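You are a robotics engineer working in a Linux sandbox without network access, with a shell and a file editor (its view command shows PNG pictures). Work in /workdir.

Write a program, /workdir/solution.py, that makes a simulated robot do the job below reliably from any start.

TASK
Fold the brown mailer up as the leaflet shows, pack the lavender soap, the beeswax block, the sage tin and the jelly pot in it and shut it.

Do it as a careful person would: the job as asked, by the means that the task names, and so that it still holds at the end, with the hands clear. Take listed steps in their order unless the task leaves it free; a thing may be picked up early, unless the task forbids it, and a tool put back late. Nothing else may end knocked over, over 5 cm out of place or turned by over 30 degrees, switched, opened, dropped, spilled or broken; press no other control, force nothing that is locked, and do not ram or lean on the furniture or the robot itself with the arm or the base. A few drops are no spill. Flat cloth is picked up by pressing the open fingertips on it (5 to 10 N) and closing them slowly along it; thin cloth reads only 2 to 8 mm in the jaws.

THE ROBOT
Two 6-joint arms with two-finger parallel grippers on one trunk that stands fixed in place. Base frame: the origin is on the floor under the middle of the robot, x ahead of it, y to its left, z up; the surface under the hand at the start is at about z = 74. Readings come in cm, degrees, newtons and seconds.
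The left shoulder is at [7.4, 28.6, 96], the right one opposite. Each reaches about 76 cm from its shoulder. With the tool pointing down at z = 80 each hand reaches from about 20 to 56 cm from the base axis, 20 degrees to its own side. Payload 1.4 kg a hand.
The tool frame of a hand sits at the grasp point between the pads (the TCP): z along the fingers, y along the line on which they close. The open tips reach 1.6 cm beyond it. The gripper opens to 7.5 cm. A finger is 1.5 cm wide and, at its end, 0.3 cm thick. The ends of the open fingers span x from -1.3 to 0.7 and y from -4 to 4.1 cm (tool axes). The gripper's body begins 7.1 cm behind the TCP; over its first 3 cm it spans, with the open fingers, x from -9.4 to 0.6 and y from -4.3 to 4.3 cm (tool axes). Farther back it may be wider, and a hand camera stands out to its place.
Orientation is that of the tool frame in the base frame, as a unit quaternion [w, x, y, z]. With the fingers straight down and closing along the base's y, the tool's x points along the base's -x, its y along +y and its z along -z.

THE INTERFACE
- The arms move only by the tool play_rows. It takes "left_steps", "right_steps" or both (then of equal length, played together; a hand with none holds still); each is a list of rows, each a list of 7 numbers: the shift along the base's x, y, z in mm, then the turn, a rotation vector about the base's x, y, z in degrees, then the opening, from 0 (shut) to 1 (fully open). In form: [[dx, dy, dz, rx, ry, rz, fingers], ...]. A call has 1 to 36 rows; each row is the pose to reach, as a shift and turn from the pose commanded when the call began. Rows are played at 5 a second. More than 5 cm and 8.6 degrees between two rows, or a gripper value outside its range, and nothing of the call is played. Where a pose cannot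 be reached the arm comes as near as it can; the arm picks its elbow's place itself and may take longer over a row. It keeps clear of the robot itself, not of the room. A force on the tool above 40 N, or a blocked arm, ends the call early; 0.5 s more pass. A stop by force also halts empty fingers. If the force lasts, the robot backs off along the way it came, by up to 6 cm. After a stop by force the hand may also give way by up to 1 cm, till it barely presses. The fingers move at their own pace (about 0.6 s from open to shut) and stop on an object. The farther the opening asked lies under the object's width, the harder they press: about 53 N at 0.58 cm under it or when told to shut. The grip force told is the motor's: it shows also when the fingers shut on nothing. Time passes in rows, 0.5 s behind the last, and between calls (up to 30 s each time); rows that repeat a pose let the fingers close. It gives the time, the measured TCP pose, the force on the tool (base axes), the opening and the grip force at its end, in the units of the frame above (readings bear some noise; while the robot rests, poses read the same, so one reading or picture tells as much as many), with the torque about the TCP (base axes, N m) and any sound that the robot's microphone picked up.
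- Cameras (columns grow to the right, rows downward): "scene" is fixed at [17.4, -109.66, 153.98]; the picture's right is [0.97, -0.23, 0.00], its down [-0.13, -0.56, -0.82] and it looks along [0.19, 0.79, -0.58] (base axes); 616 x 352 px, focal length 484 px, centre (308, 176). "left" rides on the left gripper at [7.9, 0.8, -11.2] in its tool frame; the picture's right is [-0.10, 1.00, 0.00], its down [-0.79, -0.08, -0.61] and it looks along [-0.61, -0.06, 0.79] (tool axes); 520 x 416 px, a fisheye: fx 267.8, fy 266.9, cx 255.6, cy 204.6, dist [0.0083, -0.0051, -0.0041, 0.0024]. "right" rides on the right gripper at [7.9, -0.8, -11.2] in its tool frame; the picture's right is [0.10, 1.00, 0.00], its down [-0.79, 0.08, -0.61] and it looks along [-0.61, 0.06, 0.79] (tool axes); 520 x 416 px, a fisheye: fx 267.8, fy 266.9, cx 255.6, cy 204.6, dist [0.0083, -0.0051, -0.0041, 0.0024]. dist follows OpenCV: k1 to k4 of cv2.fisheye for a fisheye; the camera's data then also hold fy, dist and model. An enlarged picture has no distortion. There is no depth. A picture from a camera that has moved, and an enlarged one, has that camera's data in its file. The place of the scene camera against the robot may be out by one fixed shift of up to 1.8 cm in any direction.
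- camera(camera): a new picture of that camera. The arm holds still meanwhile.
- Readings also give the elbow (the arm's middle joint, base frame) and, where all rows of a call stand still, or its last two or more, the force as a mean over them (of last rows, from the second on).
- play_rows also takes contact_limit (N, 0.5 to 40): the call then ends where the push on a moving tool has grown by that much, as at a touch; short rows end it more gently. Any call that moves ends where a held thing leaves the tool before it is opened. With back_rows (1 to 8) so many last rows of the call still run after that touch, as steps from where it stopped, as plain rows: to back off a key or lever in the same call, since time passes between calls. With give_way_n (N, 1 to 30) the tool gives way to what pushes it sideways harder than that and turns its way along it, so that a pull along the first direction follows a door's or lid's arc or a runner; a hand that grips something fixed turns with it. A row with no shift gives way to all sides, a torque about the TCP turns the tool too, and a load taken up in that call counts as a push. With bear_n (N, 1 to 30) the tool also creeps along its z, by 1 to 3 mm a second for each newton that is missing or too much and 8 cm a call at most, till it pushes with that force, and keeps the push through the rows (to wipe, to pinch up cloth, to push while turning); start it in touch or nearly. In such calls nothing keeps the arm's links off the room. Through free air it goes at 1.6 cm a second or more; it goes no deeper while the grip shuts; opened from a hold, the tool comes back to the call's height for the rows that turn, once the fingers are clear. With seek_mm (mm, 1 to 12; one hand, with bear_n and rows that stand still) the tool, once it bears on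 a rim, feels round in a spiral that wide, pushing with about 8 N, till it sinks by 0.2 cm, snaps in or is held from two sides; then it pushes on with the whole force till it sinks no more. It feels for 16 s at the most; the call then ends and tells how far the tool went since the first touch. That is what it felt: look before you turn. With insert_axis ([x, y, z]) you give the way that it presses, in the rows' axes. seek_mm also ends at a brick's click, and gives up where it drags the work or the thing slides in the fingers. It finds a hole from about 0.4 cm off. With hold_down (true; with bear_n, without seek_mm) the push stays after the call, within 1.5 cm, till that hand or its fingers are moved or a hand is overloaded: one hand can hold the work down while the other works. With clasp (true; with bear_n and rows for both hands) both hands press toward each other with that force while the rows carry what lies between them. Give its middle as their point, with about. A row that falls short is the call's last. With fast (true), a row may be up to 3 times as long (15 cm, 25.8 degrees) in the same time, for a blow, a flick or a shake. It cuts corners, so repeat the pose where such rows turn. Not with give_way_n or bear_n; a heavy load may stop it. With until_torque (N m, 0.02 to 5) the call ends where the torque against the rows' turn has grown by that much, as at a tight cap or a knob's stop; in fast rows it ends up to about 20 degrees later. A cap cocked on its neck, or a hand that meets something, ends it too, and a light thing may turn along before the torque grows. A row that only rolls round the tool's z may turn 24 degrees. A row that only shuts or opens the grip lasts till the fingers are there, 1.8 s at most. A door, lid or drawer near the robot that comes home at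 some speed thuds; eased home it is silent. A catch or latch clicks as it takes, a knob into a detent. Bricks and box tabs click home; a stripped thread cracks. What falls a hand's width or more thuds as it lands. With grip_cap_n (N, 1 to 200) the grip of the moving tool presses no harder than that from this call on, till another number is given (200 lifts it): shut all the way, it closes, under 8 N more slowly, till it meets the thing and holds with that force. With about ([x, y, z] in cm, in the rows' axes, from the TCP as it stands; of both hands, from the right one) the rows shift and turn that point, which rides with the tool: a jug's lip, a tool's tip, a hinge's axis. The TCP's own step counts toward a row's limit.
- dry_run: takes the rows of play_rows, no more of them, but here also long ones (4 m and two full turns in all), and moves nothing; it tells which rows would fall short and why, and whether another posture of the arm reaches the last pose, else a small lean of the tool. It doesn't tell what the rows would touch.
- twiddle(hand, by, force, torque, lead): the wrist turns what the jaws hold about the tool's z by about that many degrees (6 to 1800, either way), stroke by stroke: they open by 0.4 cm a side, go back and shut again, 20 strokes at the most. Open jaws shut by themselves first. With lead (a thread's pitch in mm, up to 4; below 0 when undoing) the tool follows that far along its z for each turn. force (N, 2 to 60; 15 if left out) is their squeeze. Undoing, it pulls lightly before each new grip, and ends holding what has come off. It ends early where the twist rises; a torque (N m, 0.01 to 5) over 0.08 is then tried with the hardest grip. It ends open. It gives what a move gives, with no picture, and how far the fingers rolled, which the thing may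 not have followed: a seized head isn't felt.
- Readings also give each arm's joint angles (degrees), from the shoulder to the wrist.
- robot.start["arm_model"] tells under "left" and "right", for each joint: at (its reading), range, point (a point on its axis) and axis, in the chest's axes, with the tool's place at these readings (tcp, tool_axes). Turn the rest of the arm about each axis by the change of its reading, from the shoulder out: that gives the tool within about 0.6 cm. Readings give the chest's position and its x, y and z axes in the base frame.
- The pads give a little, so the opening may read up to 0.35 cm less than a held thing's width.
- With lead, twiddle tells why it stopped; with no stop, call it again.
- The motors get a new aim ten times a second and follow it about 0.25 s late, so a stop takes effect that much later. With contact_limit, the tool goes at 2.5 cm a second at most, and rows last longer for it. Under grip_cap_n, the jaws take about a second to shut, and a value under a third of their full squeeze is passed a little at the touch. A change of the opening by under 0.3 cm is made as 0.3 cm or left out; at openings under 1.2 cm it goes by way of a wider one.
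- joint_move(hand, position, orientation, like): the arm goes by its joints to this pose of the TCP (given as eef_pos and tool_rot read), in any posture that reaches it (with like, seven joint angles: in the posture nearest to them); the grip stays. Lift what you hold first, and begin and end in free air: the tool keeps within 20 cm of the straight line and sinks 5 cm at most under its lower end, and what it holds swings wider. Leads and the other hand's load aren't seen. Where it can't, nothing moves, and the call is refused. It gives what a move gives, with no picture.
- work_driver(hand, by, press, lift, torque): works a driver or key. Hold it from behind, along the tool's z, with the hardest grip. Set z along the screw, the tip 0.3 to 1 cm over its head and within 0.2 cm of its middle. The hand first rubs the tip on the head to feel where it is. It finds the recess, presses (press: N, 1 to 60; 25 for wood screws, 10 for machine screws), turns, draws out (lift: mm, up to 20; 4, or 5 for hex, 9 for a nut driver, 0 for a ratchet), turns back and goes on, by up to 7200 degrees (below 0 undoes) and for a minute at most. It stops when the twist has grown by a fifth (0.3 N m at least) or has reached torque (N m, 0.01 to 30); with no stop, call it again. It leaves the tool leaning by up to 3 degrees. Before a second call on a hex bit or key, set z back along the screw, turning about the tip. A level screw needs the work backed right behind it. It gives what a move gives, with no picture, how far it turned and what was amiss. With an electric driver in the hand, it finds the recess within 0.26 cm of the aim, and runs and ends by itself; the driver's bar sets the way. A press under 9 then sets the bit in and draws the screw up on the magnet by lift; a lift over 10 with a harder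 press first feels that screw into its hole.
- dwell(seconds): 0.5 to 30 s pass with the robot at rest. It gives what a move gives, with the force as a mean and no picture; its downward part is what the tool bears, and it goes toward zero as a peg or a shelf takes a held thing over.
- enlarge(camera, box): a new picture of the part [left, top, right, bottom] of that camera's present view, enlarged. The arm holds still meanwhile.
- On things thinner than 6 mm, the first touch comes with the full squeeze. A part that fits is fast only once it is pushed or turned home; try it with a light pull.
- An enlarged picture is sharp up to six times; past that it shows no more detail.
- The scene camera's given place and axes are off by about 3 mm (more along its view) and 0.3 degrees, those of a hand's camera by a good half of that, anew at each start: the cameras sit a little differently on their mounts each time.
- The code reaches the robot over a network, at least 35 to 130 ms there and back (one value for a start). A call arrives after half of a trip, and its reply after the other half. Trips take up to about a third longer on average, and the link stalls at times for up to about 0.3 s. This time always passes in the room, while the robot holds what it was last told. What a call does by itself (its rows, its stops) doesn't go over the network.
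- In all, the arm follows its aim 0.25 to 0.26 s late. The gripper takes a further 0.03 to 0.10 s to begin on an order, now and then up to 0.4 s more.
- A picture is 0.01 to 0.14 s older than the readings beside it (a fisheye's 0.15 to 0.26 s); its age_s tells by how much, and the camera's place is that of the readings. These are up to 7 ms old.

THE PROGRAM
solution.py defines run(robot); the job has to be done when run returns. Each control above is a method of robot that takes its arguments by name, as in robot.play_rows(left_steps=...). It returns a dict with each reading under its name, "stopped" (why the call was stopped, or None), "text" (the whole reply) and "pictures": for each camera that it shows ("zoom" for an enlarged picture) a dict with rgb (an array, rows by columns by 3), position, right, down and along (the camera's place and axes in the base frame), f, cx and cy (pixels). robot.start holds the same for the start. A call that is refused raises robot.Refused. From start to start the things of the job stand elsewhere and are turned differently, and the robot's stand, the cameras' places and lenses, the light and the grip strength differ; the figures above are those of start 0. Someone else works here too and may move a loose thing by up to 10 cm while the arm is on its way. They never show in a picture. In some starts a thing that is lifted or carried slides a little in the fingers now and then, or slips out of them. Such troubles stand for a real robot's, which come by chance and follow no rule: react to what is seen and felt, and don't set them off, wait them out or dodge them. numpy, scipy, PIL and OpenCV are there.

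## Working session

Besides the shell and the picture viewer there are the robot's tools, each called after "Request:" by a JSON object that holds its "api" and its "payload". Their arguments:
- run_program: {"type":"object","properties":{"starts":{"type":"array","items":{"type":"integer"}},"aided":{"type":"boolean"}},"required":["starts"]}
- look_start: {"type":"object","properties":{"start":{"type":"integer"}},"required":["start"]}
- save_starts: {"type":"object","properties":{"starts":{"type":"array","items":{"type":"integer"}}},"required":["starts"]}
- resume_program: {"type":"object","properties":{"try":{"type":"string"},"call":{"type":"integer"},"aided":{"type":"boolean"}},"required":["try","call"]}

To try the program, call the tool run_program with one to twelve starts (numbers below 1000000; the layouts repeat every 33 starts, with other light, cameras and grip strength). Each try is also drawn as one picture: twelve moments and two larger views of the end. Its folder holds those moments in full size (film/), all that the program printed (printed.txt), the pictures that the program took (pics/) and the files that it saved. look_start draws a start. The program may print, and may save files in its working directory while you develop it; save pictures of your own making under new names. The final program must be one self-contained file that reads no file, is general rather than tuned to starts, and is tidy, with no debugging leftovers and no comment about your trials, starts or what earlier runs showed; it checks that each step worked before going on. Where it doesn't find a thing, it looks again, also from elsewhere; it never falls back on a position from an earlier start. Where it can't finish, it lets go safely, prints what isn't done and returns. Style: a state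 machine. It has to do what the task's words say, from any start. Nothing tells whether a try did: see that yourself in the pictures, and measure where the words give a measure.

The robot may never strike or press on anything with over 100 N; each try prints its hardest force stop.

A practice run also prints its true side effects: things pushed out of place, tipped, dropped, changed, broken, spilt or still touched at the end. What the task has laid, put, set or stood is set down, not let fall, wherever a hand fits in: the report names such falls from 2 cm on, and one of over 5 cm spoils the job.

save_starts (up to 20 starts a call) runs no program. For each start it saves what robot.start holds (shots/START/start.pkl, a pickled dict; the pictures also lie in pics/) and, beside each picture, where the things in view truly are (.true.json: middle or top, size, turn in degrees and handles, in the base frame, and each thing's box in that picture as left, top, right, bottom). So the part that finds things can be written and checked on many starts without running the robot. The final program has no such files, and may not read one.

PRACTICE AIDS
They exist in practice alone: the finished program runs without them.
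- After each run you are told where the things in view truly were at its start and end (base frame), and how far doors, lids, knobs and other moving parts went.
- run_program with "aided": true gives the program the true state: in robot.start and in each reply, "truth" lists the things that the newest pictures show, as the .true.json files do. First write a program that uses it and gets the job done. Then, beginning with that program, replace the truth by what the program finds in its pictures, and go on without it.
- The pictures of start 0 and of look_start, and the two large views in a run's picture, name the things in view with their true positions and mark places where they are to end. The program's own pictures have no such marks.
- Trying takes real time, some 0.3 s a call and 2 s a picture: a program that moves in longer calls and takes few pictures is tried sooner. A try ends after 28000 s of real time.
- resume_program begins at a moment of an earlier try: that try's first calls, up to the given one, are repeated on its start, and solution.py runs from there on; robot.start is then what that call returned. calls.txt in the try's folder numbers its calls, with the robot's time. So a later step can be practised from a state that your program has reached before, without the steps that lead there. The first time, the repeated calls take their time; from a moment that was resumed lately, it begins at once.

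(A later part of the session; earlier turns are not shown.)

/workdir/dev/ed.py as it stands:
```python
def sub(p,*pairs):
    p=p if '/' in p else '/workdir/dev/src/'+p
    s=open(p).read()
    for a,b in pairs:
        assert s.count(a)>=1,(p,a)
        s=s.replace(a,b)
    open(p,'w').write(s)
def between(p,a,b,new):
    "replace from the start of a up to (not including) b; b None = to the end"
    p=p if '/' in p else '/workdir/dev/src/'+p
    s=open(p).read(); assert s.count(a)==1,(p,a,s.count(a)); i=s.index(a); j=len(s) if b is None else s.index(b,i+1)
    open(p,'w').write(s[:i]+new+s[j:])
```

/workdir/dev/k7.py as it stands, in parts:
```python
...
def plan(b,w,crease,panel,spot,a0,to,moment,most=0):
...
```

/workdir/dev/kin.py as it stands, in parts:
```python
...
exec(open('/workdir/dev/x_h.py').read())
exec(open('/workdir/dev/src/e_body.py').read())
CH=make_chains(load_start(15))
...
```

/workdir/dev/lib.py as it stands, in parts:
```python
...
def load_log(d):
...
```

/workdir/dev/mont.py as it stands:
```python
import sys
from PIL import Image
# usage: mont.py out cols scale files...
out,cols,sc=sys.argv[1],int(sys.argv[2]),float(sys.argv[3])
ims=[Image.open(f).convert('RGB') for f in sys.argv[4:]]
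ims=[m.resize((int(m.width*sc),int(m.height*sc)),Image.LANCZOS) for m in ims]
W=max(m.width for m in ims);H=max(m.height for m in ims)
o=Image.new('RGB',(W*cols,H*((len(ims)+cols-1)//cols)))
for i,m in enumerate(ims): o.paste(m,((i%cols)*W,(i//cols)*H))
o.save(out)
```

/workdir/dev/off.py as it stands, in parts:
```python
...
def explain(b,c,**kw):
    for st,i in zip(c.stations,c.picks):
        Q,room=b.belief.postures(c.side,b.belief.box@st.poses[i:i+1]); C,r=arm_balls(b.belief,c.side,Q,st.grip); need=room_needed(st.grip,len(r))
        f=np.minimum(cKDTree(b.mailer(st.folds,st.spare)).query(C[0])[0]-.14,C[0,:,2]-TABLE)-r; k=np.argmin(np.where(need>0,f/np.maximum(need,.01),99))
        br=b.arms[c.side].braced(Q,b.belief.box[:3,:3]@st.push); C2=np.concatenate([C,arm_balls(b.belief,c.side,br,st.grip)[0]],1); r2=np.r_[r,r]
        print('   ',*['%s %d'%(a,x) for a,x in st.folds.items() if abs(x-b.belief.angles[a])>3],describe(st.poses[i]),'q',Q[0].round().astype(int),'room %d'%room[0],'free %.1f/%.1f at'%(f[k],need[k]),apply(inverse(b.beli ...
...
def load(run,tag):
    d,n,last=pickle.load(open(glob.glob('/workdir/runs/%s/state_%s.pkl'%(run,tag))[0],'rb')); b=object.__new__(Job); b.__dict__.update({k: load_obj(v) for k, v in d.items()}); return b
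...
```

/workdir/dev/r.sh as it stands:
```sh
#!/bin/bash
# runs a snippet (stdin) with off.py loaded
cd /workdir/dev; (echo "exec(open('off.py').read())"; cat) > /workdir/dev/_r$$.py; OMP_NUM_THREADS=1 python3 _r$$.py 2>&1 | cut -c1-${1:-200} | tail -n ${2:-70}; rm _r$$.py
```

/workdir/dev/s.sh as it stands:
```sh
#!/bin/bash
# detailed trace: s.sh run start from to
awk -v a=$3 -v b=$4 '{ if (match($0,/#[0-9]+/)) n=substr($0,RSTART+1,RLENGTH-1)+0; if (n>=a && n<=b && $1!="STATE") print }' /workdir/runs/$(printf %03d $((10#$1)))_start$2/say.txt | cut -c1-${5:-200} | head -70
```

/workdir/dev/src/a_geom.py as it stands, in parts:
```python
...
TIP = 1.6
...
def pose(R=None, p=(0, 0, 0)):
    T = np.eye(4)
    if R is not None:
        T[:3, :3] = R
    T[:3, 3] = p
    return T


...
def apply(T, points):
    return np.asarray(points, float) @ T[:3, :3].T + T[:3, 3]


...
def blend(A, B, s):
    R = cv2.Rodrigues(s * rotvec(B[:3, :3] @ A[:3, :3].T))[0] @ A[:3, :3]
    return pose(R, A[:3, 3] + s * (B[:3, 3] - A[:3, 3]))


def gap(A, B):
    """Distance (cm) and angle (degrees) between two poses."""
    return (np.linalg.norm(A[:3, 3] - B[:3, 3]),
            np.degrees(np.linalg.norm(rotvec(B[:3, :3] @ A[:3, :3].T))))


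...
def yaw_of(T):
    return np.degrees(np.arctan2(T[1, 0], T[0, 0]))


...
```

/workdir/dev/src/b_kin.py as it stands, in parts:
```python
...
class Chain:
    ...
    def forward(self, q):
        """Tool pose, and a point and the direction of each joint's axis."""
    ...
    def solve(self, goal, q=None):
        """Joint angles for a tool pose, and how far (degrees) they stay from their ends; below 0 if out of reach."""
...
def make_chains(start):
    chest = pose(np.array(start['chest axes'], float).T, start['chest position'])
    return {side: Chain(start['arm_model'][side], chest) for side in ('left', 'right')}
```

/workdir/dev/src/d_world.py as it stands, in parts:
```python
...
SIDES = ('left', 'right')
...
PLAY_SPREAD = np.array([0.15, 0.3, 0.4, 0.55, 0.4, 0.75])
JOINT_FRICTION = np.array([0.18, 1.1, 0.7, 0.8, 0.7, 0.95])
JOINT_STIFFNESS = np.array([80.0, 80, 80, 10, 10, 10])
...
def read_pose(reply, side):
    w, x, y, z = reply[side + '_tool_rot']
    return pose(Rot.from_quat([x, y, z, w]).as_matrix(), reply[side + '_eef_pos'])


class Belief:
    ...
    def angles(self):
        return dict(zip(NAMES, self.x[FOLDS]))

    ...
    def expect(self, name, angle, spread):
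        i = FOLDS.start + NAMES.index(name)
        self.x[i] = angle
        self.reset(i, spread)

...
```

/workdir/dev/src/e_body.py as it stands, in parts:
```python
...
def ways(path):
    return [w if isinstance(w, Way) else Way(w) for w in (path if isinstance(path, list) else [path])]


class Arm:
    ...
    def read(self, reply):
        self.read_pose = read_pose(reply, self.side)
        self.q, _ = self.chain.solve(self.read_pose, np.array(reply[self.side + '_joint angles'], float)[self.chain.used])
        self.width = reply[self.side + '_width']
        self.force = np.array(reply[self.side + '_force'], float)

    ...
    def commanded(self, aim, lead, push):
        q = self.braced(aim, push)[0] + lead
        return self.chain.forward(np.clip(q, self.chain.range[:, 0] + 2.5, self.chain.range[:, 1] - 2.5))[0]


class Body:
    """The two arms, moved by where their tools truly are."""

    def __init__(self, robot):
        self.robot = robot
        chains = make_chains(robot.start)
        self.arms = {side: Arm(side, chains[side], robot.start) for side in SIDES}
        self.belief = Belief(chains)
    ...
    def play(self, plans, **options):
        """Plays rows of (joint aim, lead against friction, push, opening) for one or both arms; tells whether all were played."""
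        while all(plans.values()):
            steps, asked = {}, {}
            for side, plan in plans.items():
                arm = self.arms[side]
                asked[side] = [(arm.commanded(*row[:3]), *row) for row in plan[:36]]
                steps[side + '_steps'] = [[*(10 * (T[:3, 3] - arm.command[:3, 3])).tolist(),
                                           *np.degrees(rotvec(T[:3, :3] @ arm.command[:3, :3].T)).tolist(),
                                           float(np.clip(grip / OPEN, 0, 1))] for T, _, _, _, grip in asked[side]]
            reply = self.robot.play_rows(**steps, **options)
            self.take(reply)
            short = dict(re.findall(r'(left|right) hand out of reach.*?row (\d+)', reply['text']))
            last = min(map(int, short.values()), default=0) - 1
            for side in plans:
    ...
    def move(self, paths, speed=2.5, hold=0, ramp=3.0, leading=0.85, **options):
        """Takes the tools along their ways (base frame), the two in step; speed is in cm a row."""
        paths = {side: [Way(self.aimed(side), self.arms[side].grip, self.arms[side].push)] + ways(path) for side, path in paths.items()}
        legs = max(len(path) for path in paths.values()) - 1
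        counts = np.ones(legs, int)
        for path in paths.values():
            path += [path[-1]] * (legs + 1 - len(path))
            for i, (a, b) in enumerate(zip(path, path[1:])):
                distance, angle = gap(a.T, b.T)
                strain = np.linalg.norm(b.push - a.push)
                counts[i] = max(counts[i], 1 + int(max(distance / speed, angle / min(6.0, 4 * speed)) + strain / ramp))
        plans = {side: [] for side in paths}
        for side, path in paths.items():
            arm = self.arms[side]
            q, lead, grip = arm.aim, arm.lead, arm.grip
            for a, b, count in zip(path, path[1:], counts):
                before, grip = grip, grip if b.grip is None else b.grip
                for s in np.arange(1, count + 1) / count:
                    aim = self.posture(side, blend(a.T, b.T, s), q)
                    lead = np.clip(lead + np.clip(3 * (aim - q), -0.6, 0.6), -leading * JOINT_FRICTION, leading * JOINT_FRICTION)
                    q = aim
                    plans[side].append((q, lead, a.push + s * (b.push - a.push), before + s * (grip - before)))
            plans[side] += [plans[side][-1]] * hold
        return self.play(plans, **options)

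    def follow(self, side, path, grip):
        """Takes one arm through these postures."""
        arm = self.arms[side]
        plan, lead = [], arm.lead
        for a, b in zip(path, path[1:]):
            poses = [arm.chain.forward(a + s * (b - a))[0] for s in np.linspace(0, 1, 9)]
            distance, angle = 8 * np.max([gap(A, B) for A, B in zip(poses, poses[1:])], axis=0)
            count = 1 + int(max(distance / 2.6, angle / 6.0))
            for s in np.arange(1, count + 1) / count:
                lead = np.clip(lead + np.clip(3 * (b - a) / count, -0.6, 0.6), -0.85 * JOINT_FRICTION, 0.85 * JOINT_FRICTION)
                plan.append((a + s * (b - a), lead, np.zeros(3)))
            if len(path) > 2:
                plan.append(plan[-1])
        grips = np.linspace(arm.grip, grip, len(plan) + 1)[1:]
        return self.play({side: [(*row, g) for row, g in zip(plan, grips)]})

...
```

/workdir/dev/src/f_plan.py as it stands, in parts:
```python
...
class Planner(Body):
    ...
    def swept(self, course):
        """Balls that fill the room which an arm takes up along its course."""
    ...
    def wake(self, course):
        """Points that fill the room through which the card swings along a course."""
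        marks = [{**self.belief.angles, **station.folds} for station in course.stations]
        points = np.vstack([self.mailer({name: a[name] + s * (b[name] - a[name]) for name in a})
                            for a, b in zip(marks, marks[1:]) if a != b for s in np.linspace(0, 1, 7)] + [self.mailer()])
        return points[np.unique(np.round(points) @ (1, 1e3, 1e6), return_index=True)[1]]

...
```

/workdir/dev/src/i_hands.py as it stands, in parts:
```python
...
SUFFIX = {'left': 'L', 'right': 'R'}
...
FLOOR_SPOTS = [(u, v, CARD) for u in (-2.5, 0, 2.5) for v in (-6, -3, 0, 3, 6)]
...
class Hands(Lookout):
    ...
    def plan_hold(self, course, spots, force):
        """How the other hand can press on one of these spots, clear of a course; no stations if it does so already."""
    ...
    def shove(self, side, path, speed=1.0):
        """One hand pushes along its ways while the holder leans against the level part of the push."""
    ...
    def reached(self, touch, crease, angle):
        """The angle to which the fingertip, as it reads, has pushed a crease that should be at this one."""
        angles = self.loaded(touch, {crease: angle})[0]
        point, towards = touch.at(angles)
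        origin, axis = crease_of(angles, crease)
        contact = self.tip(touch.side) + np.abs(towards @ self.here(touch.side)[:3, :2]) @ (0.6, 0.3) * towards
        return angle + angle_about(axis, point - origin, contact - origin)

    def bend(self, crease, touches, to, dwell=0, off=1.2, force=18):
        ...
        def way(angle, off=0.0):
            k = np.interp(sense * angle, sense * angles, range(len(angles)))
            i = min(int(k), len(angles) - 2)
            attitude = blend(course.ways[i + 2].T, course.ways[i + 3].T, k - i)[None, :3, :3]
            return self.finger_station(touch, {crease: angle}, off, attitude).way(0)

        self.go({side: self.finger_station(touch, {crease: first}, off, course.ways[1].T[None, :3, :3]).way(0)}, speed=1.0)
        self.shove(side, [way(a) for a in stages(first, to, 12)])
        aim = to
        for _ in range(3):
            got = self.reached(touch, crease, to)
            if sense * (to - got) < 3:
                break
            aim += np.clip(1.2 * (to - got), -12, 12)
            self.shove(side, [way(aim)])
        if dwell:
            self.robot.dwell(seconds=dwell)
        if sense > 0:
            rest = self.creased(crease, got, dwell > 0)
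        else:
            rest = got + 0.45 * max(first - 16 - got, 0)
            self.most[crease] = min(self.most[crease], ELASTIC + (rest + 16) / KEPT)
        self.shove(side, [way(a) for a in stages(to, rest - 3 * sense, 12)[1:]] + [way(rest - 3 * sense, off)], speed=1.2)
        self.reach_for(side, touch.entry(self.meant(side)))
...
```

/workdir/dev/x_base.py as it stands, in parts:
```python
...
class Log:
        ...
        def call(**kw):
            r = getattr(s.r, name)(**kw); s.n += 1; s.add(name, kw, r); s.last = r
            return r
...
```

Request:
{"api": "resume_program", "payload": {"try": "081_start4", "call": 239, "aided": true}}

```text
start 4: the program ran to its end; ended at 589 s after 34 calls; force stops 0; side effects: gift box is still touched; gift box right back ear is still touched; picture: runs/082_start4/film.png
truly, at the start (base frame, cm): brown mailer middle [36.3, 2.7, 74.1], turned -119.0 degrees; lavender soap middle [51.8, -26.1, 75.2], turned -149.0 degrees; brown mailer inside top [36.6, 2.5, 74.3], turned -119.0 degrees; beeswax block middle [57.2, 25.9, 75.0], turned 178.0 degrees; sage tin middle [36.0, 27.5, 75.2], turned 27.0 degrees; jelly pot middle [40.6, -36.4, 75.9], turned 4.0 degrees; brown mailer right back ear middle [38.4, -12.4, 74.1], turned to 0.0 degrees (shut 90.0, open 0.0); brown mailer right wall top middle [28.3, -11.7, 74.1], turned to 0.0 degrees (shut 90.0, open 0.0); brown mailer right inner wall middle [26.7, -14.7, 74.1], turned to 0.0 degrees (shut 90.0, open 0.0); brown mailer right outer wall middle [30.0, -8.7, 74.1], turned to 0.0 degrees (shut 90.0, open 0.0); brown mailer right lid wing middle [47.2, -15.9, 74.1], turned to 0.0 degrees (shut 90.0, open 0.0); brown mailer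 back wall middle [44.5, -1.8, 74.1], turned to -0.0 degrees (shut 90.0, open 0.0); brown mailer right front ear middle [22.4, -3.6, 74.1], turned to -0.0 degrees (shut 90.0, open 0.0); brown mailer lid middle [52.5, -6.2, 74.1], turned to -0.0 degrees (shut 90.0, open 0.0); brown mailer front wall middle [28.2, 7.2, 74.1], turned to 0.0 degrees (shut 90.0, open 0.0); brown mailer tuck flap middle [60.1, -10.4, 74.1], turned to -0.0 degrees (shut 90.0, open 0.0)
truly, at the end (base frame, cm): brown mailer middle [42.1, 0.3, 74.1], turned -95.0 degrees; lavender soap middle [51.8, -26.1, 75.2], turned -149.0 degrees; brown mailer inside top [42.4, 0.2, 74.3], turned -95.0 degrees; beeswax block middle [57.2, 25.9, 75.0], turned 178.0 degrees; sage tin middle [41.7, 32.8, 75.2], turned -89.0 degrees; jelly pot middle [40.6, -36.4, 75.9], turned 4.0 degrees; brown mailer right back ear middle [47.0, -7.6, 77.6], turned to 140.0 degrees (shut 90.0, open 0.0); brown mailer right outer wall middle [40.9, -12.7, 74.1], turned to -0.0 degrees (shut 90.0, open 0.0); brown mailer front wall middle [35.4, 0.8, 77.2], turned to 80.6 degrees (shut 90.0, open 0.0); brown mailer right front ear middle [37.3, -8.8, 77.6], turned to 90.9 degrees (shut 90.0, open 0.0); brown mailer left outer wall middle [43.2, 13.2, 74.1], turned to 0.0 degrees (shut 90.0, open 0.0); brown mailer left front ear middle [35.8, 13.0, 77.0], turned to -13.6 degrees (shut 90.0, open 0.0); brown mailer back wall middle [49.3, -0.4, 77.1], turned to 68.2 degrees (shut 90.0, open 0.0); brown mailer right wall top middle [40.6, -16.2, 74.2], turned to 1.0 degrees (shut 90.0, open 0.0); brown mailer left wall top middle [43.5, 16.7, 74.2], turned to 0.9 degrees (shut 90.0, open 0.0); brown mailer right lid wing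 middle [51.3, -11.6, 85.8], turned to -0.9 degrees (shut 90.0, open 0.0)
truly, parts that move: brown mailer right back ear turns from 90 (shut) to 0 (open) degrees: 0 at the start, -16 to 151.1 on the way, 140 at the end; brown mailer right wall top turns from 90 (shut) to 0 (open) degrees: 0 at the start, 0 to 1.3 on the way, 1 at the end; brown mailer right inner wall turns from 90 (shut) to 0 (open) degrees: 0 at the start, 0 to 1.2 on the way, 1 at the end; brown mailer right outer wall turns from 90 (shut) to 0 (open) degrees: 0 at the start, -0.2 to 0.8 on the way, -0 at the end; brown mailer right lid wing turns from 90 (shut) to 0 (open) degrees: 0 at the start, -3.8 to 6.6 on the way, -0.9 at the end; brown mailer back wall turns from 90 (shut) to 0 (open) degrees: -0 at the start, -0 to 85.9 on the way, 68.2 at the end; brown mailer right front ear turns from 90 (shut) to 0 (open) degrees: -0 at the start, -28 to 152 on the way, 90.9 at the end; brown mailer lid turns from 90 (shut) to 0 (open) degrees: -0 at the start, -4.2 to 8.3 on the way, 5.8 at the end
```

```bash
cd /workdir/dev; ./s.sh 82 4 239 280 170; cat pics.sh; ls /workdir/runs/082_start4/pics | head -30
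```

```text
#240 TRAVEL right True BOX 42.1 0.3 -5 t0 backearR -2 front 81 frontearL -14 back 76 SOAP [ 12.6 -25.4   1.2] t0 BLOCK [13.3 26.9  1. ] t0 TIN [-2.7 32.4  1.2] t0 POT [  
   #241 look r 0.73 [41.7  0.4] -4.8 
#242 bend<crease r[9. -13.5 2.1] lag[-0.2 0.3 -0.2] F[0 -1 0] w0.0 | 
#243 bend r[7.6 -13.5 2.] lag[-0. 0.2 0.1] F[-5 1 2] w0.0 | 
#245 bend r[6.5 -13.4 1.6] lag[0.3 0.1 0.7] F[2 0 -2] w0.0 | backearR 8
#247 bend r[5.5 -13.3 1.2] lag[0.6 0.2 1.2] F[4 -1 -2] w0.0 | backearR 20
#249 bend r[4.5 -13. 1.8] lag[0.8 0. 0.7] F[3 -1 -2] w0.0 | backearR 37 frontearR 91
#251 bend r[3.4 -12.4 2.] lag[1.3 -0.2 0.6] F[3 -1 -2] w0.0 | backearR 53
#253 bend r[2.9 -11.7 2.4] lag[1.2 -0.4 0.3] F[3 -2 -2] w0.0 | backearR 62
#255 bend r[2.7 -11.4 2.4] lag[0.9 -0. 0.3] F[2 -1 -2] w0.0 | backearR 66
#257 bend r[2.5 -10.7 2.4] lag[0.9 -0. 0.4] F[2 -1 -2] w0.0 | backearR 76
#259 bend r[2.6 -9.9 2.5] lag[0.6 -0.1 0.3] F[2 -2 -2] w0.0 | backearR 86
#261 bend r[2.9 -9.2 2.6] lag[0.4 -0. 0.2] F[0 0 0] w0.0 | backearR 96
#263 bend r[2.9 -8.3 2.7] lag[0.3 0. 0.1] F[0 -2 0] w0.0 | backearR 108
#265 bend r[3.3 -7.5 2.8] lag[-0.1 0.1 -0.2] F[0 -2 2] w0.0 | backearR 122
#267 bend r[3.6 -6.6 2.8] lag[-0.3 0.2 -0.1] F[-1 -1 2] w0.0 | backearR 134 back 72
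#269 bend r[4.6 -6.1 3.] lag[-0.7 0.1 -0.5] F[-2 -2 1] w0.0 | backearR 151 back 68
#272 bend r[3.9 -6.5 2.5] lag[-0.5 0.1 0.1] F[0 0 0] w0.0 | backearR 140
#239 ears bend:beR !! #273 Sto  @ dev_shove<bend<crease | back 68(b77) beR 140(b-2)
END #273 cpu 3 real 67
#!/bin/bash
# montage of pictures of the newest run: pics.sh pattern cols scale [tail n]
n=$(ls /workdir/runs | sed 's/_.*//' | sort -n | tail -1)
cd /workdir/dev; python3 mont.py m.png ${2:-3} ${3:-1} $(ls /workdir/runs/${n}_*/pics/*${1}*.png | sort -V | tail -n ${4:-12})
281_right.json
281_right.png
283_right.json
283_right.png
286_left.json
286_left.png
288_left.json
288_left.png
290_left.json
290_left.png
292_left.json
292_left.png
294_left.json
294_left.png
296_left.json
296_left.png
298_left.json
298_left.png
300_left.json
300_left.png
302_left.json
302_left.png
304_left.json
304_left.png
306_left.json
306_left.png
308_left.json
308_left.png
311_left.json
311_left.png
```

```bash
cd /workdir/dev; cat src/b_kin.py; cat > sv.py <<'E'
exec(open('off.py').read())
def series(run):
    L=load_log('/workdir/runs/'+run); ch=make_chains(L[0]['r']); out={s:[] for s in SIDES}
    cmd={s:read_pose(L[0]['r'],s) for s in SIDES}; qc={s:np.array(L[0]['r'][s+'_joint angles'])[ch[s].used] for s in SIDES}
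    for e in L[1:]:
        r=e['r']
        if e['name']=='joint_move':
            s=e['kw']['hand']; w,x,y,z=e['kw']['orientation']; cmd[s]=pose(Rot.from_quat([x,y,z,w]).as_matrix(),e['kw']['position']); qc[s]=ch[s].solve(cmd[s],qc[s])[0]
        if e['name']!='play_rows': continue
        for s in SIDES:
            st=e['kw'].get(s+'_steps')
            if r['stopped']: cmd[s]=read_pose(r,s); qc[s]=ch[s].solve(cmd[s],qc[s])[0]; continue
            if not st: continue
            Q=[qc[s]]
            for row in st:
                T=pose(cv2.Rodrigues(np.radians(row[3:6]))[0]@cmd[s][:3,:3],cmd[s][:3,3]+np.array(row[:3])/10); Q.append(ch[s].solve(T,Q[-1])[0])
            cmd[s]=T; qc[s]=Q[-1]; R=read_pose(r,s); q=ch[s].solve(R,Q[-1])[0]
            out[s].append(dict(n=e['n'],Q=np.array(Q),q=q,T=R,F=np.array(r[s+'_force']),bad='reach' in r['text']))
    return ch,out
if __name__=='__main__':
    D={k:series('081_start%d'%k) for k in (4,9,12,16,29)}
    pickle.dump({k:v[1] for k,v in D.items()},open('/tmp/sv.pkl','wb'))
E
OMP_NUM_THREADS=1 python3 sv.py; ls -la /tmp/sv.pkl
```

```text
# ---------------------------------------------------------------- arms

class Chain:
    """Kinematics of one arm, from the model that the robot tells."""

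    def __init__(self, model, chest):
        used = [i for i, a in enumerate(model['axis']) if np.linalg.norm(a) > 0.5]
        self.used = used
        self.at = np.array(model['at'], float)[used]
        self.range = np.array(model['range'], float)[used]
        self.points = apply(chest, np.array(model['point'], float)[used])
        self.axes = np.array([unit(model['axis'][i]) for i in used]) @ chest[:3, :3].T
        self.tool = chest @ pose(Rot.from_matrix(np.array(model['tool_axes']).T).as_matrix(), model['tcp'])
        shoulder, elbow, wrist = self.points[1:4]
        straight = self.at[2] - angle_about(self.axes[2], elbow - shoulder, wrist - elbow)
        self.range[2, 0] = max(self.range[2, 0], straight + 6)

    def forward(self, q):
        """Tool pose, and a point and the direction of each joint's axis."""
        T, points, axes = np.eye(4), [], []
        for point, axis, angle in zip(self.points, self.axes, q - self.at):
            points.append(apply(T, point))
            axes.append(T[:3, :3] @ axis)
            T = T @ about(point, axis, angle)
        return T @ self.tool, np.array(points), np.array(axes)

    def forward_many(self, Q):
        """The same for many postures at once."""
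        R, p, points, axes = np.tile(np.eye(3), (len(Q), 1, 1)), np.zeros((len(Q), 3)), [], []
        for point, axis, angles in zip(self.points, self.axes, np.radians(Q - self.at).T):
            points.append(R @ point + p)
            axes.append(R @ axis)
            R = R @ Rot.from_rotvec(angles[:, None] * axis).as_matrix()
            p = points[-1] - R @ point
        return R @ self.tool[:3, :3], R @ self.tool[:3, 3] + p, np.stack(points, 1), np.stack(axes, 1)

    def jacobian(self, q):
        T, points, axes = self.forward(q)
        return T, np.vstack([np.cross(axes, T[:3, 3] - points).T, axes.T])

    def room(self, Q):
        """How far (degrees) the joints stay from their ends."""
        return np.minimum(Q - self.range[:, 0], self.range[:, 1] - Q).min(axis=-1)

    def postures(self, poses):
        """Joint angles for many tool poses at once, in closed form, and which of the poses are near enough."""
        foot, shoulder, elbow, wrist = self.points[:4]
        swing, pitch, _, _, nod, roll = self.axes
        centre = self.points[5] + roll * ((self.points[4] - self.points[5]) @ roll)
        motion = Rot.from_matrix(poses[:, :3, :3] @ self.tool[:3, :3].T)
        goal = poses[:, :3, 3] + motion.apply(centre - self.tool[:3, 3])
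        swung = angle_about(swing, centre - foot, goal - foot)
        goal, motion = foot + turns(swing, -swung).apply(goal - foot), turns(swing, -swung) * motion
        pitched = angle_about(pitch, roll, motion.apply(roll))
        reach = goal - turns(pitch, pitched).apply(centre - wrist) - shoulder
        motion = turns(pitch, -pitched) * motion
        upper, fore = elbow - shoulder, wrist - elbow
        cosine = ((reach ** 2).sum(axis=1) - upper @ upper - fore @ fore) / (2 * np.linalg.norm(upper) * np.linalg.norm(fore))
        bend = angle_about(pitch, upper, fore)
        bent = np.sign(bend) * np.degrees(np.arccos(np.clip(cosine, -1, 1))) - bend
        raised = angle_about(pitch, upper + turns(pitch, bent).apply(fore), reach)
        nodded = angle_about(nod, roll, motion.apply(roll))
        rolled = angle_about(roll, nod, (turns(nod, -nodded) * motion).apply(nod))
        Q = self.at + np.c_[swung, np.c_[raised, bent, pitched - raised - bent] * np.sign(self.axes[1:4] @ pitch), nodded, rolled]
        middle = self.range.mean(axis=1)
        return middle + wrap(Q - middle), np.abs(cosine) < 0.998

    def solve(self, goal, q=None):
        """Joint angles for a tool pose, and how far (degrees) they stay from their ends; below 0 if out of reach."""
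        q = self.postures(goal[None])[0][0] if q is None else np.array(q, float)
        for _ in range(40):
            T, J = self.jacobian(q)
            miss = np.r_[goal[:3, 3] - T[:3, 3], 20 * rotvec(goal[:3, :3] @ T[:3, :3].T)]
            if np.linalg.norm(miss) < 0.02:
                return q, self.room(q)
            J[3:] *= 20
            step = np.degrees(np.linalg.solve(J.T @ J + 2.0 * np.eye(6), J.T @ miss))
            q = q + step * min(1.0, 25 / np.abs(step).max())
            q[5] = wrap(q[5])
        return q, -90.0

    def nearest(self, goal, q, ends):
        """Joint angles within these ends that bring the fingertips to those of a pose which is out of reach."""
        def miss(q):
            T = self.forward(q)[0]
            return np.r_[apply(T, TIP * Z) - apply(goal, TIP * Z), 2 * rotvec(T[:3, :3] @ goal[:3, :3].T)]
        return least_squares(miss, np.clip(q, *(ends + (0.1, -0.1)).T), bounds=ends.T, max_nfev=25).x


def make_chains(start):
    chest = pose(np.array(start['chest axes'], float).T, start['chest position'])
    return {side: Chain(start['arm_model'][side], chest) for side in ('left', 'right')}
-rw-r--r-- 1 agent agent 1554513 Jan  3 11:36 /tmp/sv.pkl
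```

```bash
cd /workdir/dev; ./r.sh <<'E'
np.set_printoptions(precision=2)
D=pickle.load(open('/tmp/sv.pkl','rb'))
for k,out in D.items():
  for s in SIDES:
    S=[e for e in out[s] if not e['bad'] and apply(e['T'],TIP*Z)[2]>76.5 and np.linalg.norm(e['F'])<7 and np.abs(e['Q'][-1]-e['q']).max()<4]
    line='%2d %s %3d'%(k,s[0],len(S))
    for j in range(6):
        r=[]
        for sg in (1,-1):
            x=[e['Q'][-1][j]-e['q'][j] for e in S if len(e['Q'])>3 and sg*(e['Q'][-1][j]-e['Q'][max(-5,-len(e['Q']))][j])>3 and sg*(e['Q'][-1][j]-e['Q'][-3][j])>0.5]
            r.append('%5.2f~%.2f'%(np.median(x),1.48*np.median(np.abs(x-np.median(x)))) if x else '     -    ')
        line+=' |'+' '.join(r)
    print(line)
E
```

```text
 4 l  88 | 0.23~0.13 -0.21~0.11 | 1.08~0.17 -1.24~0.28 | 0.58~0.31 -1.07~0.41 | 0.94~0.38 -1.06~0.45 | 1.05~0.42 -1.27~0.17 | 0.82~0.18 -0.97~0.38
 4 r 261 | 0.37~0.15 -0.29~0.16 | 1.05~0.25 -1.23~0.35 | 0.69~0.34 -0.73~0.40 | 0.90~0.39 -0.99~0.58 | 0.95~0.43 -1.15~0.35 | 1.03~0.53 -0.90~0.31
 9 l 110 | 0.35~0.23 -0.43~0.19 | 0.92~0.35 -0.99~0.45 | 0.74~0.31 -1.07~0.42 | 1.11~0.30 -1.15~0.58 | 0.93~0.29 -1.28~0.31 | 1.00~0.20 -1.00~0.41
 9 r 265 | 0.28~0.18 -0.36~0.21 | 1.15~0.36 -0.96~0.41 | 0.77~0.25 -0.97~0.42 | 1.35~0.56 -1.09~0.46 | 1.02~0.34 -1.41~0.36 | 0.95~0.42 -0.92~0.35
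12 l  59 | 0.36~0.34 -0.35~0.25 | 0.98~0.46 -0.98~0.27 | 0.71~0.26 -0.84~0.15 | 1.13~0.19 -0.52~0.81 | 0.75~0.18 -1.23~0.21 | 1.62~0.67 -0.87~0.67
12 r  48 | 0.39~0.21 -0.24~0.33 | 1.13~0.23 -0.80~0.37 | 0.58~0.30 -1.02~0.35 | 1.01~0.48 -0.76~0.32 | 0.86~0.13 -1.58~0.31 | 1.04~0.37 -0.82~0.34
16 l 148 | 0.30~0.10 -0.34~0.13 | 1.20~0.28 -1.26~0.40 | 0.62~0.26 -0.95~0.41 | 1.03~0.49 -0.84~0.41 | 0.73~0.33 -1.06~0.32 | 0.75~0.34 -0.91~0.43
16 r  80 | 0.19~0.11 -0.20~0.26 | 0.88~0.20 -0.86~0.22 | 0.64~0.24 -0.90~0.23 | 1.20~0.55 -1.12~0.31 | 0.89~0.17 -1.17~0.31 | 1.03~0.46 -0.98~0.41
29 l  25 | 0.16~0.21 -0.31~0.33 | 1.10~0.21 -0.77~0.37 | 0.58~0.12 -1.12~0.27 | 1.11~0.33 -0.50~0.26 | 0.78~0.04 -1.30~0.32 | 1.60~0.50 -1.04~0.32
29 r  64 | 0.32~0.20 -0.15~0.13 | 0.79~0.25 -1.17~0.61 | 0.49~0.45 -0.61~0.37 | 0.82~0.66 -0.93~0.38 | 0.84~0.19 -1.16~0.31 | 0.62~0.14 -0.65~0.35
```

```bash
cd /workdir/dev; ./r.sh <<'E'
np.set_printoptions(precision=1)
b=load('081_start4',239); L=load_log('/workdir/runs/082_start4'); s='right'; arm=b.arms[s]; ch=arm.chain; cmd=arm.command; qc=ch.solve(cmd,arm.q)[0]
for e in L[1:]:
    st=e['kw'].get(s+'_steps')
    if not st: continue
    row=st[-1]; cmd=pose(cv2.Rodrigues(np.radians(row[3:6]))[0]@cmd[:3,:3],cmd[:3,3]+np.array(row[:3])/10); q0=qc; qc=ch.solve(cmd,qc)[0]; q=ch.solve(read_pose(e['r'],s),qc)[0]
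    print(e['n'],len(st),'dq',qc-q0,'err',qc-q,'cmd tip z %.1f read %.1f'%(apply(cmd,TIP*Z)[2],apply(read_pose(e['r'],s),TIP*Z)[2]))
E
```

```text
240 21 dq [ -30.9   51.3  -46.2   12.8  -55.7 -113.3] err [-0.4  0.8 -0.1 -0.  -1.2 -0.7] cmd tip z 78.0 read 78.3
242 5 dq [  4.2   1.9   3.3 -10.7  -1.4   7.7] err [ 0.4  1.1  1.1 -1.2 -1.   1.1] cmd tip z 75.2 read 76.2
243 3 dq [-2.5  4.2 -3.9  8.  -9.3 -9. ] err [-0.2  1.7 -1.6  1.8 -1.9 -1.6] cmd tip z 75.8 read 76.0
245 1 dq [ 0.5 -2.8  4.8 -2.7  0.3  0.4] err [ 0.1 -1.1  1.1 -1.  -0.7 -0.2] cmd tip z 76.1 read 75.5
247 1 dq [ 0.3 -3.5  6.5 -4.8 -0.7  3.4] err [ 0.3 -2.   0.8 -0.4 -1.1  1. ] cmd tip z 76.6 read 75.1
249 3 dq [ -0.5  -7.3  14.7 -17.   -1.3  16.9] err [-0.  -2.1  1.3 -1.5 -1.9  2.4] cmd tip z 77.4 read 75.8
251 3 dq [  0.1  -5.3  12.5 -17.5   1.2  16.7] err [ 0.1 -1.9  0.8 -1.5 -0.5  2.1] cmd tip z 77.3 read 76.0
253 3 dq [  0.6  -3.9  10.7 -17.7   1.7  16.5] err [ 0.4 -1.9  1.  -1.8  0.6  2. ] cmd tip z 77.4 read 76.4
255 3 dq [  0.7  -2.6   9.  -16.4   3.2  15.7] err [ 0.9 -1.9  0.7 -1.7  0.7  1.9] cmd tip z 77.6 read 76.5
257 3 dq [  1.2  -1.3   7.4 -14.7   4.5  14.6] err [ 0.8 -1.6  0.4 -1.6  0.6  1.8] cmd tip z 77.7 read 76.6
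259 2 dq [ 1.4 -0.3  2.6 -6.3  3.1  6.6] err [ 0.7 -1.7  0.5 -1.6  0.7  1.3] cmd tip z 77.8 read 76.7
261 1 dq [ 1.2  0.8 -1.1 -1.3  1.3  1.4] err [ 0.6 -0.7 -0.5 -1.4  0.4  1. ] cmd tip z 77.7 read 76.8
263 2 dq [ 1.8  1.4  4.4 -9.1  5.   9.7] err [ 0.7  0.4  0.2 -1.7  1.2  1.6] cmd tip z 76.9 read 76.9
265 3 dq [ 2.6  0.9  4.  -9.4  7.3 11.8] err [ 0.7  0.9  0.4 -1.9  1.4  1.6] cmd tip z 76.8 read 77.2
267 2 dq [ 1.7  0.4 -0.6 -1.4  2.7  2.6] err [ 0.6  0.8 -0.2 -1.4  1.4  0.9] cmd tip z 76.9 read 77.1
269 1 dq [ 0.4  0.8 -2.5  1.4  0.9  0.4] err [ 0.4  1.  -0.9  0.3  1.2  0.7] cmd tip z 76.8 read 77.4
272 1 dq [-0.6 -1.3  2.4 -1.1 -1.5 -0.9] err [ 0.  -0.2  0.1 -0.7 -0.5 -0.2] cmd tip z 77.2 read 76.9
```

```bash
cd /workdir/dev; ./r.sh <<'E'
np.set_printoptions(precision=2)
D=pickle.load(open('/tmp/sv.pkl','rb'))
S=[e for out in D.values() for s in SIDES for e in out[s] if not e['bad'] and apply(e['T'],TIP*Z)[2]>75 and np.linalg.norm(e['F'])<7 and np.abs(e['Q'][-1]-e['q']).max()<4]
for j in range(6):
    R=[]
    for e in S:
        d=np.diff(e['Q'][:,j]); 
        nz=np.flatnonzero(np.abs(d)>0.02)
        if not len(nz): continue
        idle=len(d)-1-nz[-1]; d=d[:nz[-1]+1]; sg=np.sign(d[-1]); n=0
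        while n<len(d) and d[-1-n]*sg>=0: n+=1
        if abs(d[-n:].sum())<4: continue
        R.append((sg*(e['Q'][-1][j]-e['q'][j]),abs(d[-1]),n,idle,np.degrees(np.arccos(-e['T'][2,2])),abs(d[-n:].sum())))
    R=np.array(R); print('j',j+1,len(R))
    for c,name,edges in ((1,'speed',(0,1,2,4,9)),(2,'rows',(1,3,5,9,15,40)),(3,'idle',(0,1,2,9)),(4,'lean',(0,20,35,50,90))):
        print('   ',name,*['%s:%.2f(%d)'%(a,np.median(R[m,0]),m.sum()) for a,b_ in zip(edges,edges[1:]) if (m:=(R[:,c]>=a)&(R[:,c]<b_)).sum()>2])
E
```

```text
j 1 595
    speed 0:0.37(169) 1:0.29(212) 2:0.29(194) 4:0.29(20)
    rows 3:0.36(31) 5:0.29(126) 9:0.33(181) 15:0.33(257)
    idle 0:0.34(454) 1:0.32(140)
    lean 0:0.29(118) 20:0.35(209) 35:0.38(62) 50:0.32(206)
j 2 731
    speed 0:1.19(193) 1:1.16(311) 2:0.96(202) 4:0.91(25)
    rows 3:1.20(106) 5:1.19(140) 9:1.15(269) 15:0.98(216)
    idle 0:1.12(596) 1:1.08(130) 2:1.05(4)
    lean 0:1.16(200) 20:1.01(268) 35:0.93(63) 50:1.28(200)
j 3 663
    speed 0:0.79(236) 1:0.78(193) 2:0.77(185) 4:0.75(47)
    rows 3:0.78(44) 5:0.76(139) 9:0.79(258) 15:0.78(220)
    idle 0:0.80(515) 1:0.67(143) 2:0.61(5)
    lean 0:0.76(184) 20:0.81(224) 35:0.75(54) 50:0.76(201)
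j 4 786
    speed 0:0.68(174) 1:0.88(260) 2:1.13(250) 4:1.34(101)
    rows 1:1.24(3) 3:1.13(178) 5:1.04(182) 9:0.84(206) 15:0.77(217)
    idle 0:1.01(639) 1:0.69(140) 2:0.39(6)
    lean 0:0.87(209) 20:0.99(277) 35:1.25(68) 50:0.84(232)
j 5 510
    speed 0:0.76(218) 1:0.93(155) 2:1.27(102) 4:1.49(35)
    rows 3:1.02(13) 5:0.82(110) 9:0.90(178) 15:0.97(208)
    idle 0:1.04(326) 1:0.78(139) 2:-0.53(45)
    lean 0:0.73(142) 20:0.99(188) 35:1.02(45) 50:1.05(135)
j 6 617
    speed 0:0.64(109) 1:0.81(129) 2:0.97(216) 4:1.45(162)
    rows 3:0.87(41) 5:0.91(133) 9:0.89(193) 15:0.93(248)
    idle 0:1.00(469) 1:0.68(148)
    lean 0:1.00(126) 20:1.01(200) 35:0.93(62) 50:0.78(229)
```

```bash
cd /workdir/dev
python3 - <<'E'
from ed import *
sub('d_world.py',("JOINT_FRICTION = np.array([0.18, 1.1, 0.7, 0.8, 0.7, 0.95])","JOINT_FRICTION = np.array([0.3, 1.2, 0.8, 0.75, 0.8, 0.8])\nJOINT_LAG = np.array([0, 0, 0, 0.45, 0.45, 0.45])"))
sub('e_body.py',("""        return self.chain.forward(np.clip(q, self.chain.range[:, 0] + 2.5, self.chain.range[:, 1] - 2.5))[0]
""","""        return self.chain.forward(np.clip(q, self.chain.range[:, 0] + 2.5, self.chain.range[:, 1] - 2.5))[0]

    def commands(self, rows):
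        \"\"\"The poses to ask for in these rows; the slow joints of the wrist are asked a little earlier.\"\"\"
        aims, poses = np.array([self.aim] + [row[0] for row in rows]), [self.command]
        for (aim, lead, push, _), pace in zip(rows, [*(aims[2:] - aims[:-2]) / 2, 0]):
            T = self.commanded(aim, lead + JOINT_LAG * pace, push)
            poses.append(blend(poses[-1], T, 1 / max(1, *np.divide(gap(poses[-1], T), (4.9, 8.4)))))
        return poses[1:]
"""),
("asked[side] = [(arm.commanded(*row[:3]), *row) for row in plan[:36]]","asked[side] = [(T, *row) for T, row in zip(arm.commands(plan[:36]), plan)]"),
("lead = np.clip(lead + np.clip(3 * (aim - q), -0.6, 0.6), -leading * JOINT_FRICTION, leading * JOINT_FRICTION)","lead = np.clip(lead + 3 * (aim - q), -leading * JOINT_FRICTION, leading * JOINT_FRICTION)"),
("lead = np.clip(lead + np.clip(3 * (b - a) / count, -0.6, 0.6), -0.85 * JOINT_FRICTION, 0.85 * JOINT_FRICTION)","lead = np.clip(lead + 3 * (b - a) / count, -0.85 * JOINT_FRICTION, 0.85 * JOINT_FRICTION)"))
sub('i_hands.py',("""        aim = to
        for _ in range(3):
            got = self.reached(touch, crease, to)
            if sense * (to - got) < 3:
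                break
            aim += np.clip(1.2 * (to - got), -12, 12)
            self.shove(side, [way(aim)])
""","""        aim, got = to, self.reached(touch, crease, to)
        for _ in range(3):
            step, before = np.clip(1.2 * (to - got), -10, 10), got
            if sense * step < 4:
                break
            aim += step
            self.shove(side, [way(aim)])
            got = self.reached(touch, crease, to)
            if (got - before) / step < 0.45:
                break
"""))
E
./r.sh <<'E'
b=load('081_start16',439); b.belief.expect('frontearR',90,1)
print({k:round(v) for k,v in b.belief.angles.items() if abs(v)>1},b.belief.box[:2,3],yaw_of(b.belief.box))
for lid in (10,5,0):
  b.belief.expect('lid',lid,1)
  for side in SIDES:
    for f in (b.plan_flap_flick,b.plan_roll):
        b.belief.expect('outer'+SUFFIX[side],40*(f==b.plan_roll),1)
        c=f(side); h=b.plan_hold(c,FLOOR_SPOTS,28 if f!=b.plan_roll else 18); print(lid,side,f.__name__,'%.1f %.1f'%(c.cost,h.cost),apply(h.ways[0].T,TIP*Z) if h.ways else '')
        if lid==10 and c.cost>2: explain(b,c)
        if lid==10 and h.cost>1.5: explain(b,h,others=b.swept(c),cloud=b.wake(c))
    b.belief.expect('outer'+SUFFIX[side],0,1)
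E
```

```text
{'front': 93, 'back': 86, 'lid': 7, 'frontearL': 92, 'backearL': 91, 'frontearR': 90, 'backearR': 85} [42.  -0.5] 5.532168876950083
10 left plan_flap_flick 8.0 1.3 [ 2.8 -2.5  0.6]
    (24 -14 c-173) q [  6  21 135  -4  79  21] room 39 free 7.1/1.3 at [ 3.5 22.3 14.1] plate 9.7  dis 1.7 cost 1.7
    (24 -14 c-173) q [  7  25 136  -8  80  23] room 39 free 6.3/1.3 at [ 3.5 21.4 12.6] plate 9.8  dis 1.7 cost 1.7
    (24 -14 c-173) q [  7  22 135  -5  80  23] room 39 free 6.2/1.3 at [ 3.5 21.3 13.7] plate 9.8  dis 1.7 cost 1.7
    outerL 10 topL 6 innerL 6 (24 -14 c-173) q [  8  18 134   1  81  24] room 41 free 5.8/1.3 at [ 4.2 20.9 14.2] plate 9.8  dis 1.7 cost 1.7
    outerL 25 topL 8 innerL 8 (24 -14 c-173) q [ 11  13 130   9  82  26] room 45 free 4.6/1.3 at [ 4.2 19.3 17.7] plate 10.0  dis 1.7 cost 1.7
    outerL 40 topL 8 innerL 8 (24 -14 c-173) q [ 15  11 126  15  84  30] room 49 free 4.3/1.3 at [ 4.2 17.1 20.1] plate 10.3  dis 1.7 cost 1.7
    outerL 55 topL 8 innerL 8 (24 -14 c-173) q [ 20  11 121  19  86  34] room 53 free 3.7/1.0 at [ 2.1 13.9 19.4] plate 10.9  dis 1.7 cost 1.7
    outerL 70 topL 8 innerL 8 (24 -14 c-173) q [ 24  13 117  21  88  38] room 58 free 1.9/1.3 at [ 4.2 11.2 22.4] plate 11.4  dis 1.7 cost 1.8
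    outerL 80 topL 8 innerL 8 (24 -14 c-173) q [ 28  16 114  22  89  41] room 61 free -0.1/1.3 at [ 4.2  8.9 22.3] plate 11.6  dis 1.7 cost 8.0
    outerL 60 topL 5 innerL 5 (24 -14 c-173) q [ 20  12 121  18  86  34] room 53 free 4.0/1.3 at [ 4.2 14.  21.1] plate 10.8  dis 1.7 cost 1.7
    outerL 35 (24 -14 c-173) q [ 12  13 130   9  82  27] room 45 free 4.1/1.3 at [ 4.2 18.8 17.5] plate 10.0  dis 1.7 cost 1.7
    outerL 30 (24 -14 c-173) q [ 11   9 127  17  82  26] room 48 free 6.3/1.3 at [ 4.2 19.5 20.6] plate 10.2  dis 1.7 cost 1.7
10 left plan_roll 0.2 2.1 [ 0.4 -5.5  0.6]
    (16 26 c-97) q [ 30  37 111   5  73 -54] room 63 free 0.7/1.2 at [-5.  -8.4  8.2] plate 14.8 arm 3.6 dis 0.7 cost 2.1
    (16 26 c-97) q [ 30  33 110  10  73 -54] room 64 free 1.1/1.5 at [-0.4 -7.9 23.1] plate 18.1 arm 3.4 dis 0.0 cost 1.1
10 right plan_flap_flick 8.0 2.8 [2.8 2.6 0.7]
    (24 14 c173) q [  3  30 120   5  75   2] room 55 free 7.1/1.3 at [  3.5 -22.3  14.1] plate 14.4  dis 1.7 cost 1.7
    (24 14 c173) q [  5  32 121   2  75   3] room 54 free 6.3/1.3 at [  3.5 -21.4  12.6] plate 14.4  dis 1.7 cost 1.7
    (24 14 c173) q [  5  31 120   4  75   3] room 54 free 6.2/1.3 at [  3.5 -21.3  13.7] plate 14.4  dis 1.7 cost 1.7
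    outerR 10 topR 6 innerR 6 (24 14 c173) q [  6  27 119   9  76   4] room 55 free 5.7/1.3 at [  4.2 -20.9  14.2] plate 14.3  dis 1.7 cost 1.7
    outerR 25 topR 8 innerR 8 (24 14 c173) q [  8  22 117  15  77   6] room 58 free 4.6/1.3 at [  4.2 -19.3  17.7] plate 14.2  dis 1.7 cost 1.7
    outerR 40 topR 8 innerR 8 (24 14 c173) q [ 12  19 114  20  78   9] room 60 free 4.3/1.3 at [  4.2 -17.1  20.1] plate 14.0  dis 1.7 cost 1.7
    outerR 55 topR 8 innerR 8 (24 14 c173) q [ 16  18 111  23  80  13] room 63 free 3.7/1.0 at [  2.1 -13.9  19.4] plate 14.0  dis 1.7 cost 1.7
    outerR 70 topR 8 innerR 8 (24 14 c173) q [ 21  19 109  24  82  18] room 63 free 1.9/1.3 at [  4.2 -11.2  22.4] plate 13.9  dis 1.7 cost 1.8
    outerR 80 topR 8 innerR 8 (24 14 c173) q [ 24  20 107  24  84  21] room 63 free -0.1/1.3 at [ 4.2 -8.9 22.3] plate 13.6  dis 1.7 cost 8.0
    outerR 60 topR 5 innerR 5 (24 14 c173) q [ 17  19 112  22  80  14] room 63 free 4.0/1.3 at [  4.2 -14.   21.1] plate 13.9  dis 1.7 cost 1.7
    outerR 35 (24 14 c173) q [  9  22 117  15  77   7] room 58 free 4.1/1.3 at [  4.2 -18.8  17.5] plate 14.1  dis 1.7 cost 1.7
    outerR 30 (24 14 c173) q [  8  18 114  22  76   6] room 61 free 6.3/1.3 at [  4.2 -19.5  20.6] plate 14.3  dis 1.7 cost 1.7
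    (29 -31 c92) q [ 37  38 118 -18  86 -31] room 56 free 0.4/1.2 at [-4.1  5.6  6.9] plate 9.6 arm 5.1 dis 1.2 cost 2.8
    (29 -31 c92) q [ 37  33 118 -12  86 -31] room 57 free 0.8/1.5 at [-0.4  3.1 25. ] plate 15.5 arm 4.8 dis 0.0 cost 1.1
10 right plan_roll 0.2 3.4 [0.2 2.6 0.7]
    (29 -31 c142) q [ 35  36 122 -18  84   7] room 53 free 0.5/1.5 at [-0.3  5.  22.4] plate 7.0 arm 2.8 dis 0.7 cost 3.4
    (29 -31 c142) q [ 35  30 121 -12  84   7] room 54 free 0.7/1.5 at [-0.3  5.  25.4] plate 13.5 arm 2.7 dis 0.0 cost 2.4
5 left plan_flap_flick 2.2 0.9 [-1.9 -2.7  0.5]
5 left plan_roll 0.1 1.6 [-1.9 -5.7  0.5]
5 right plan_flap_flick 2.2 2.0 [ 0.4 -0.4  0.7]
5 right plan_roll 0.1 3.2 [-2.   2.8  0.6]
0 left plan_flap_flick 1.4 0.9 [-1.9 -2.7  0.5]
0 left plan_roll 0.0 1.4 [ 0.3 -5.5  0.6]
0 right plan_flap_flick 1.4 1.5 [ 0.4 -0.4  0.7]
0 right plan_roll 0.0 2.1 [0.4 5.5 0.6]
```

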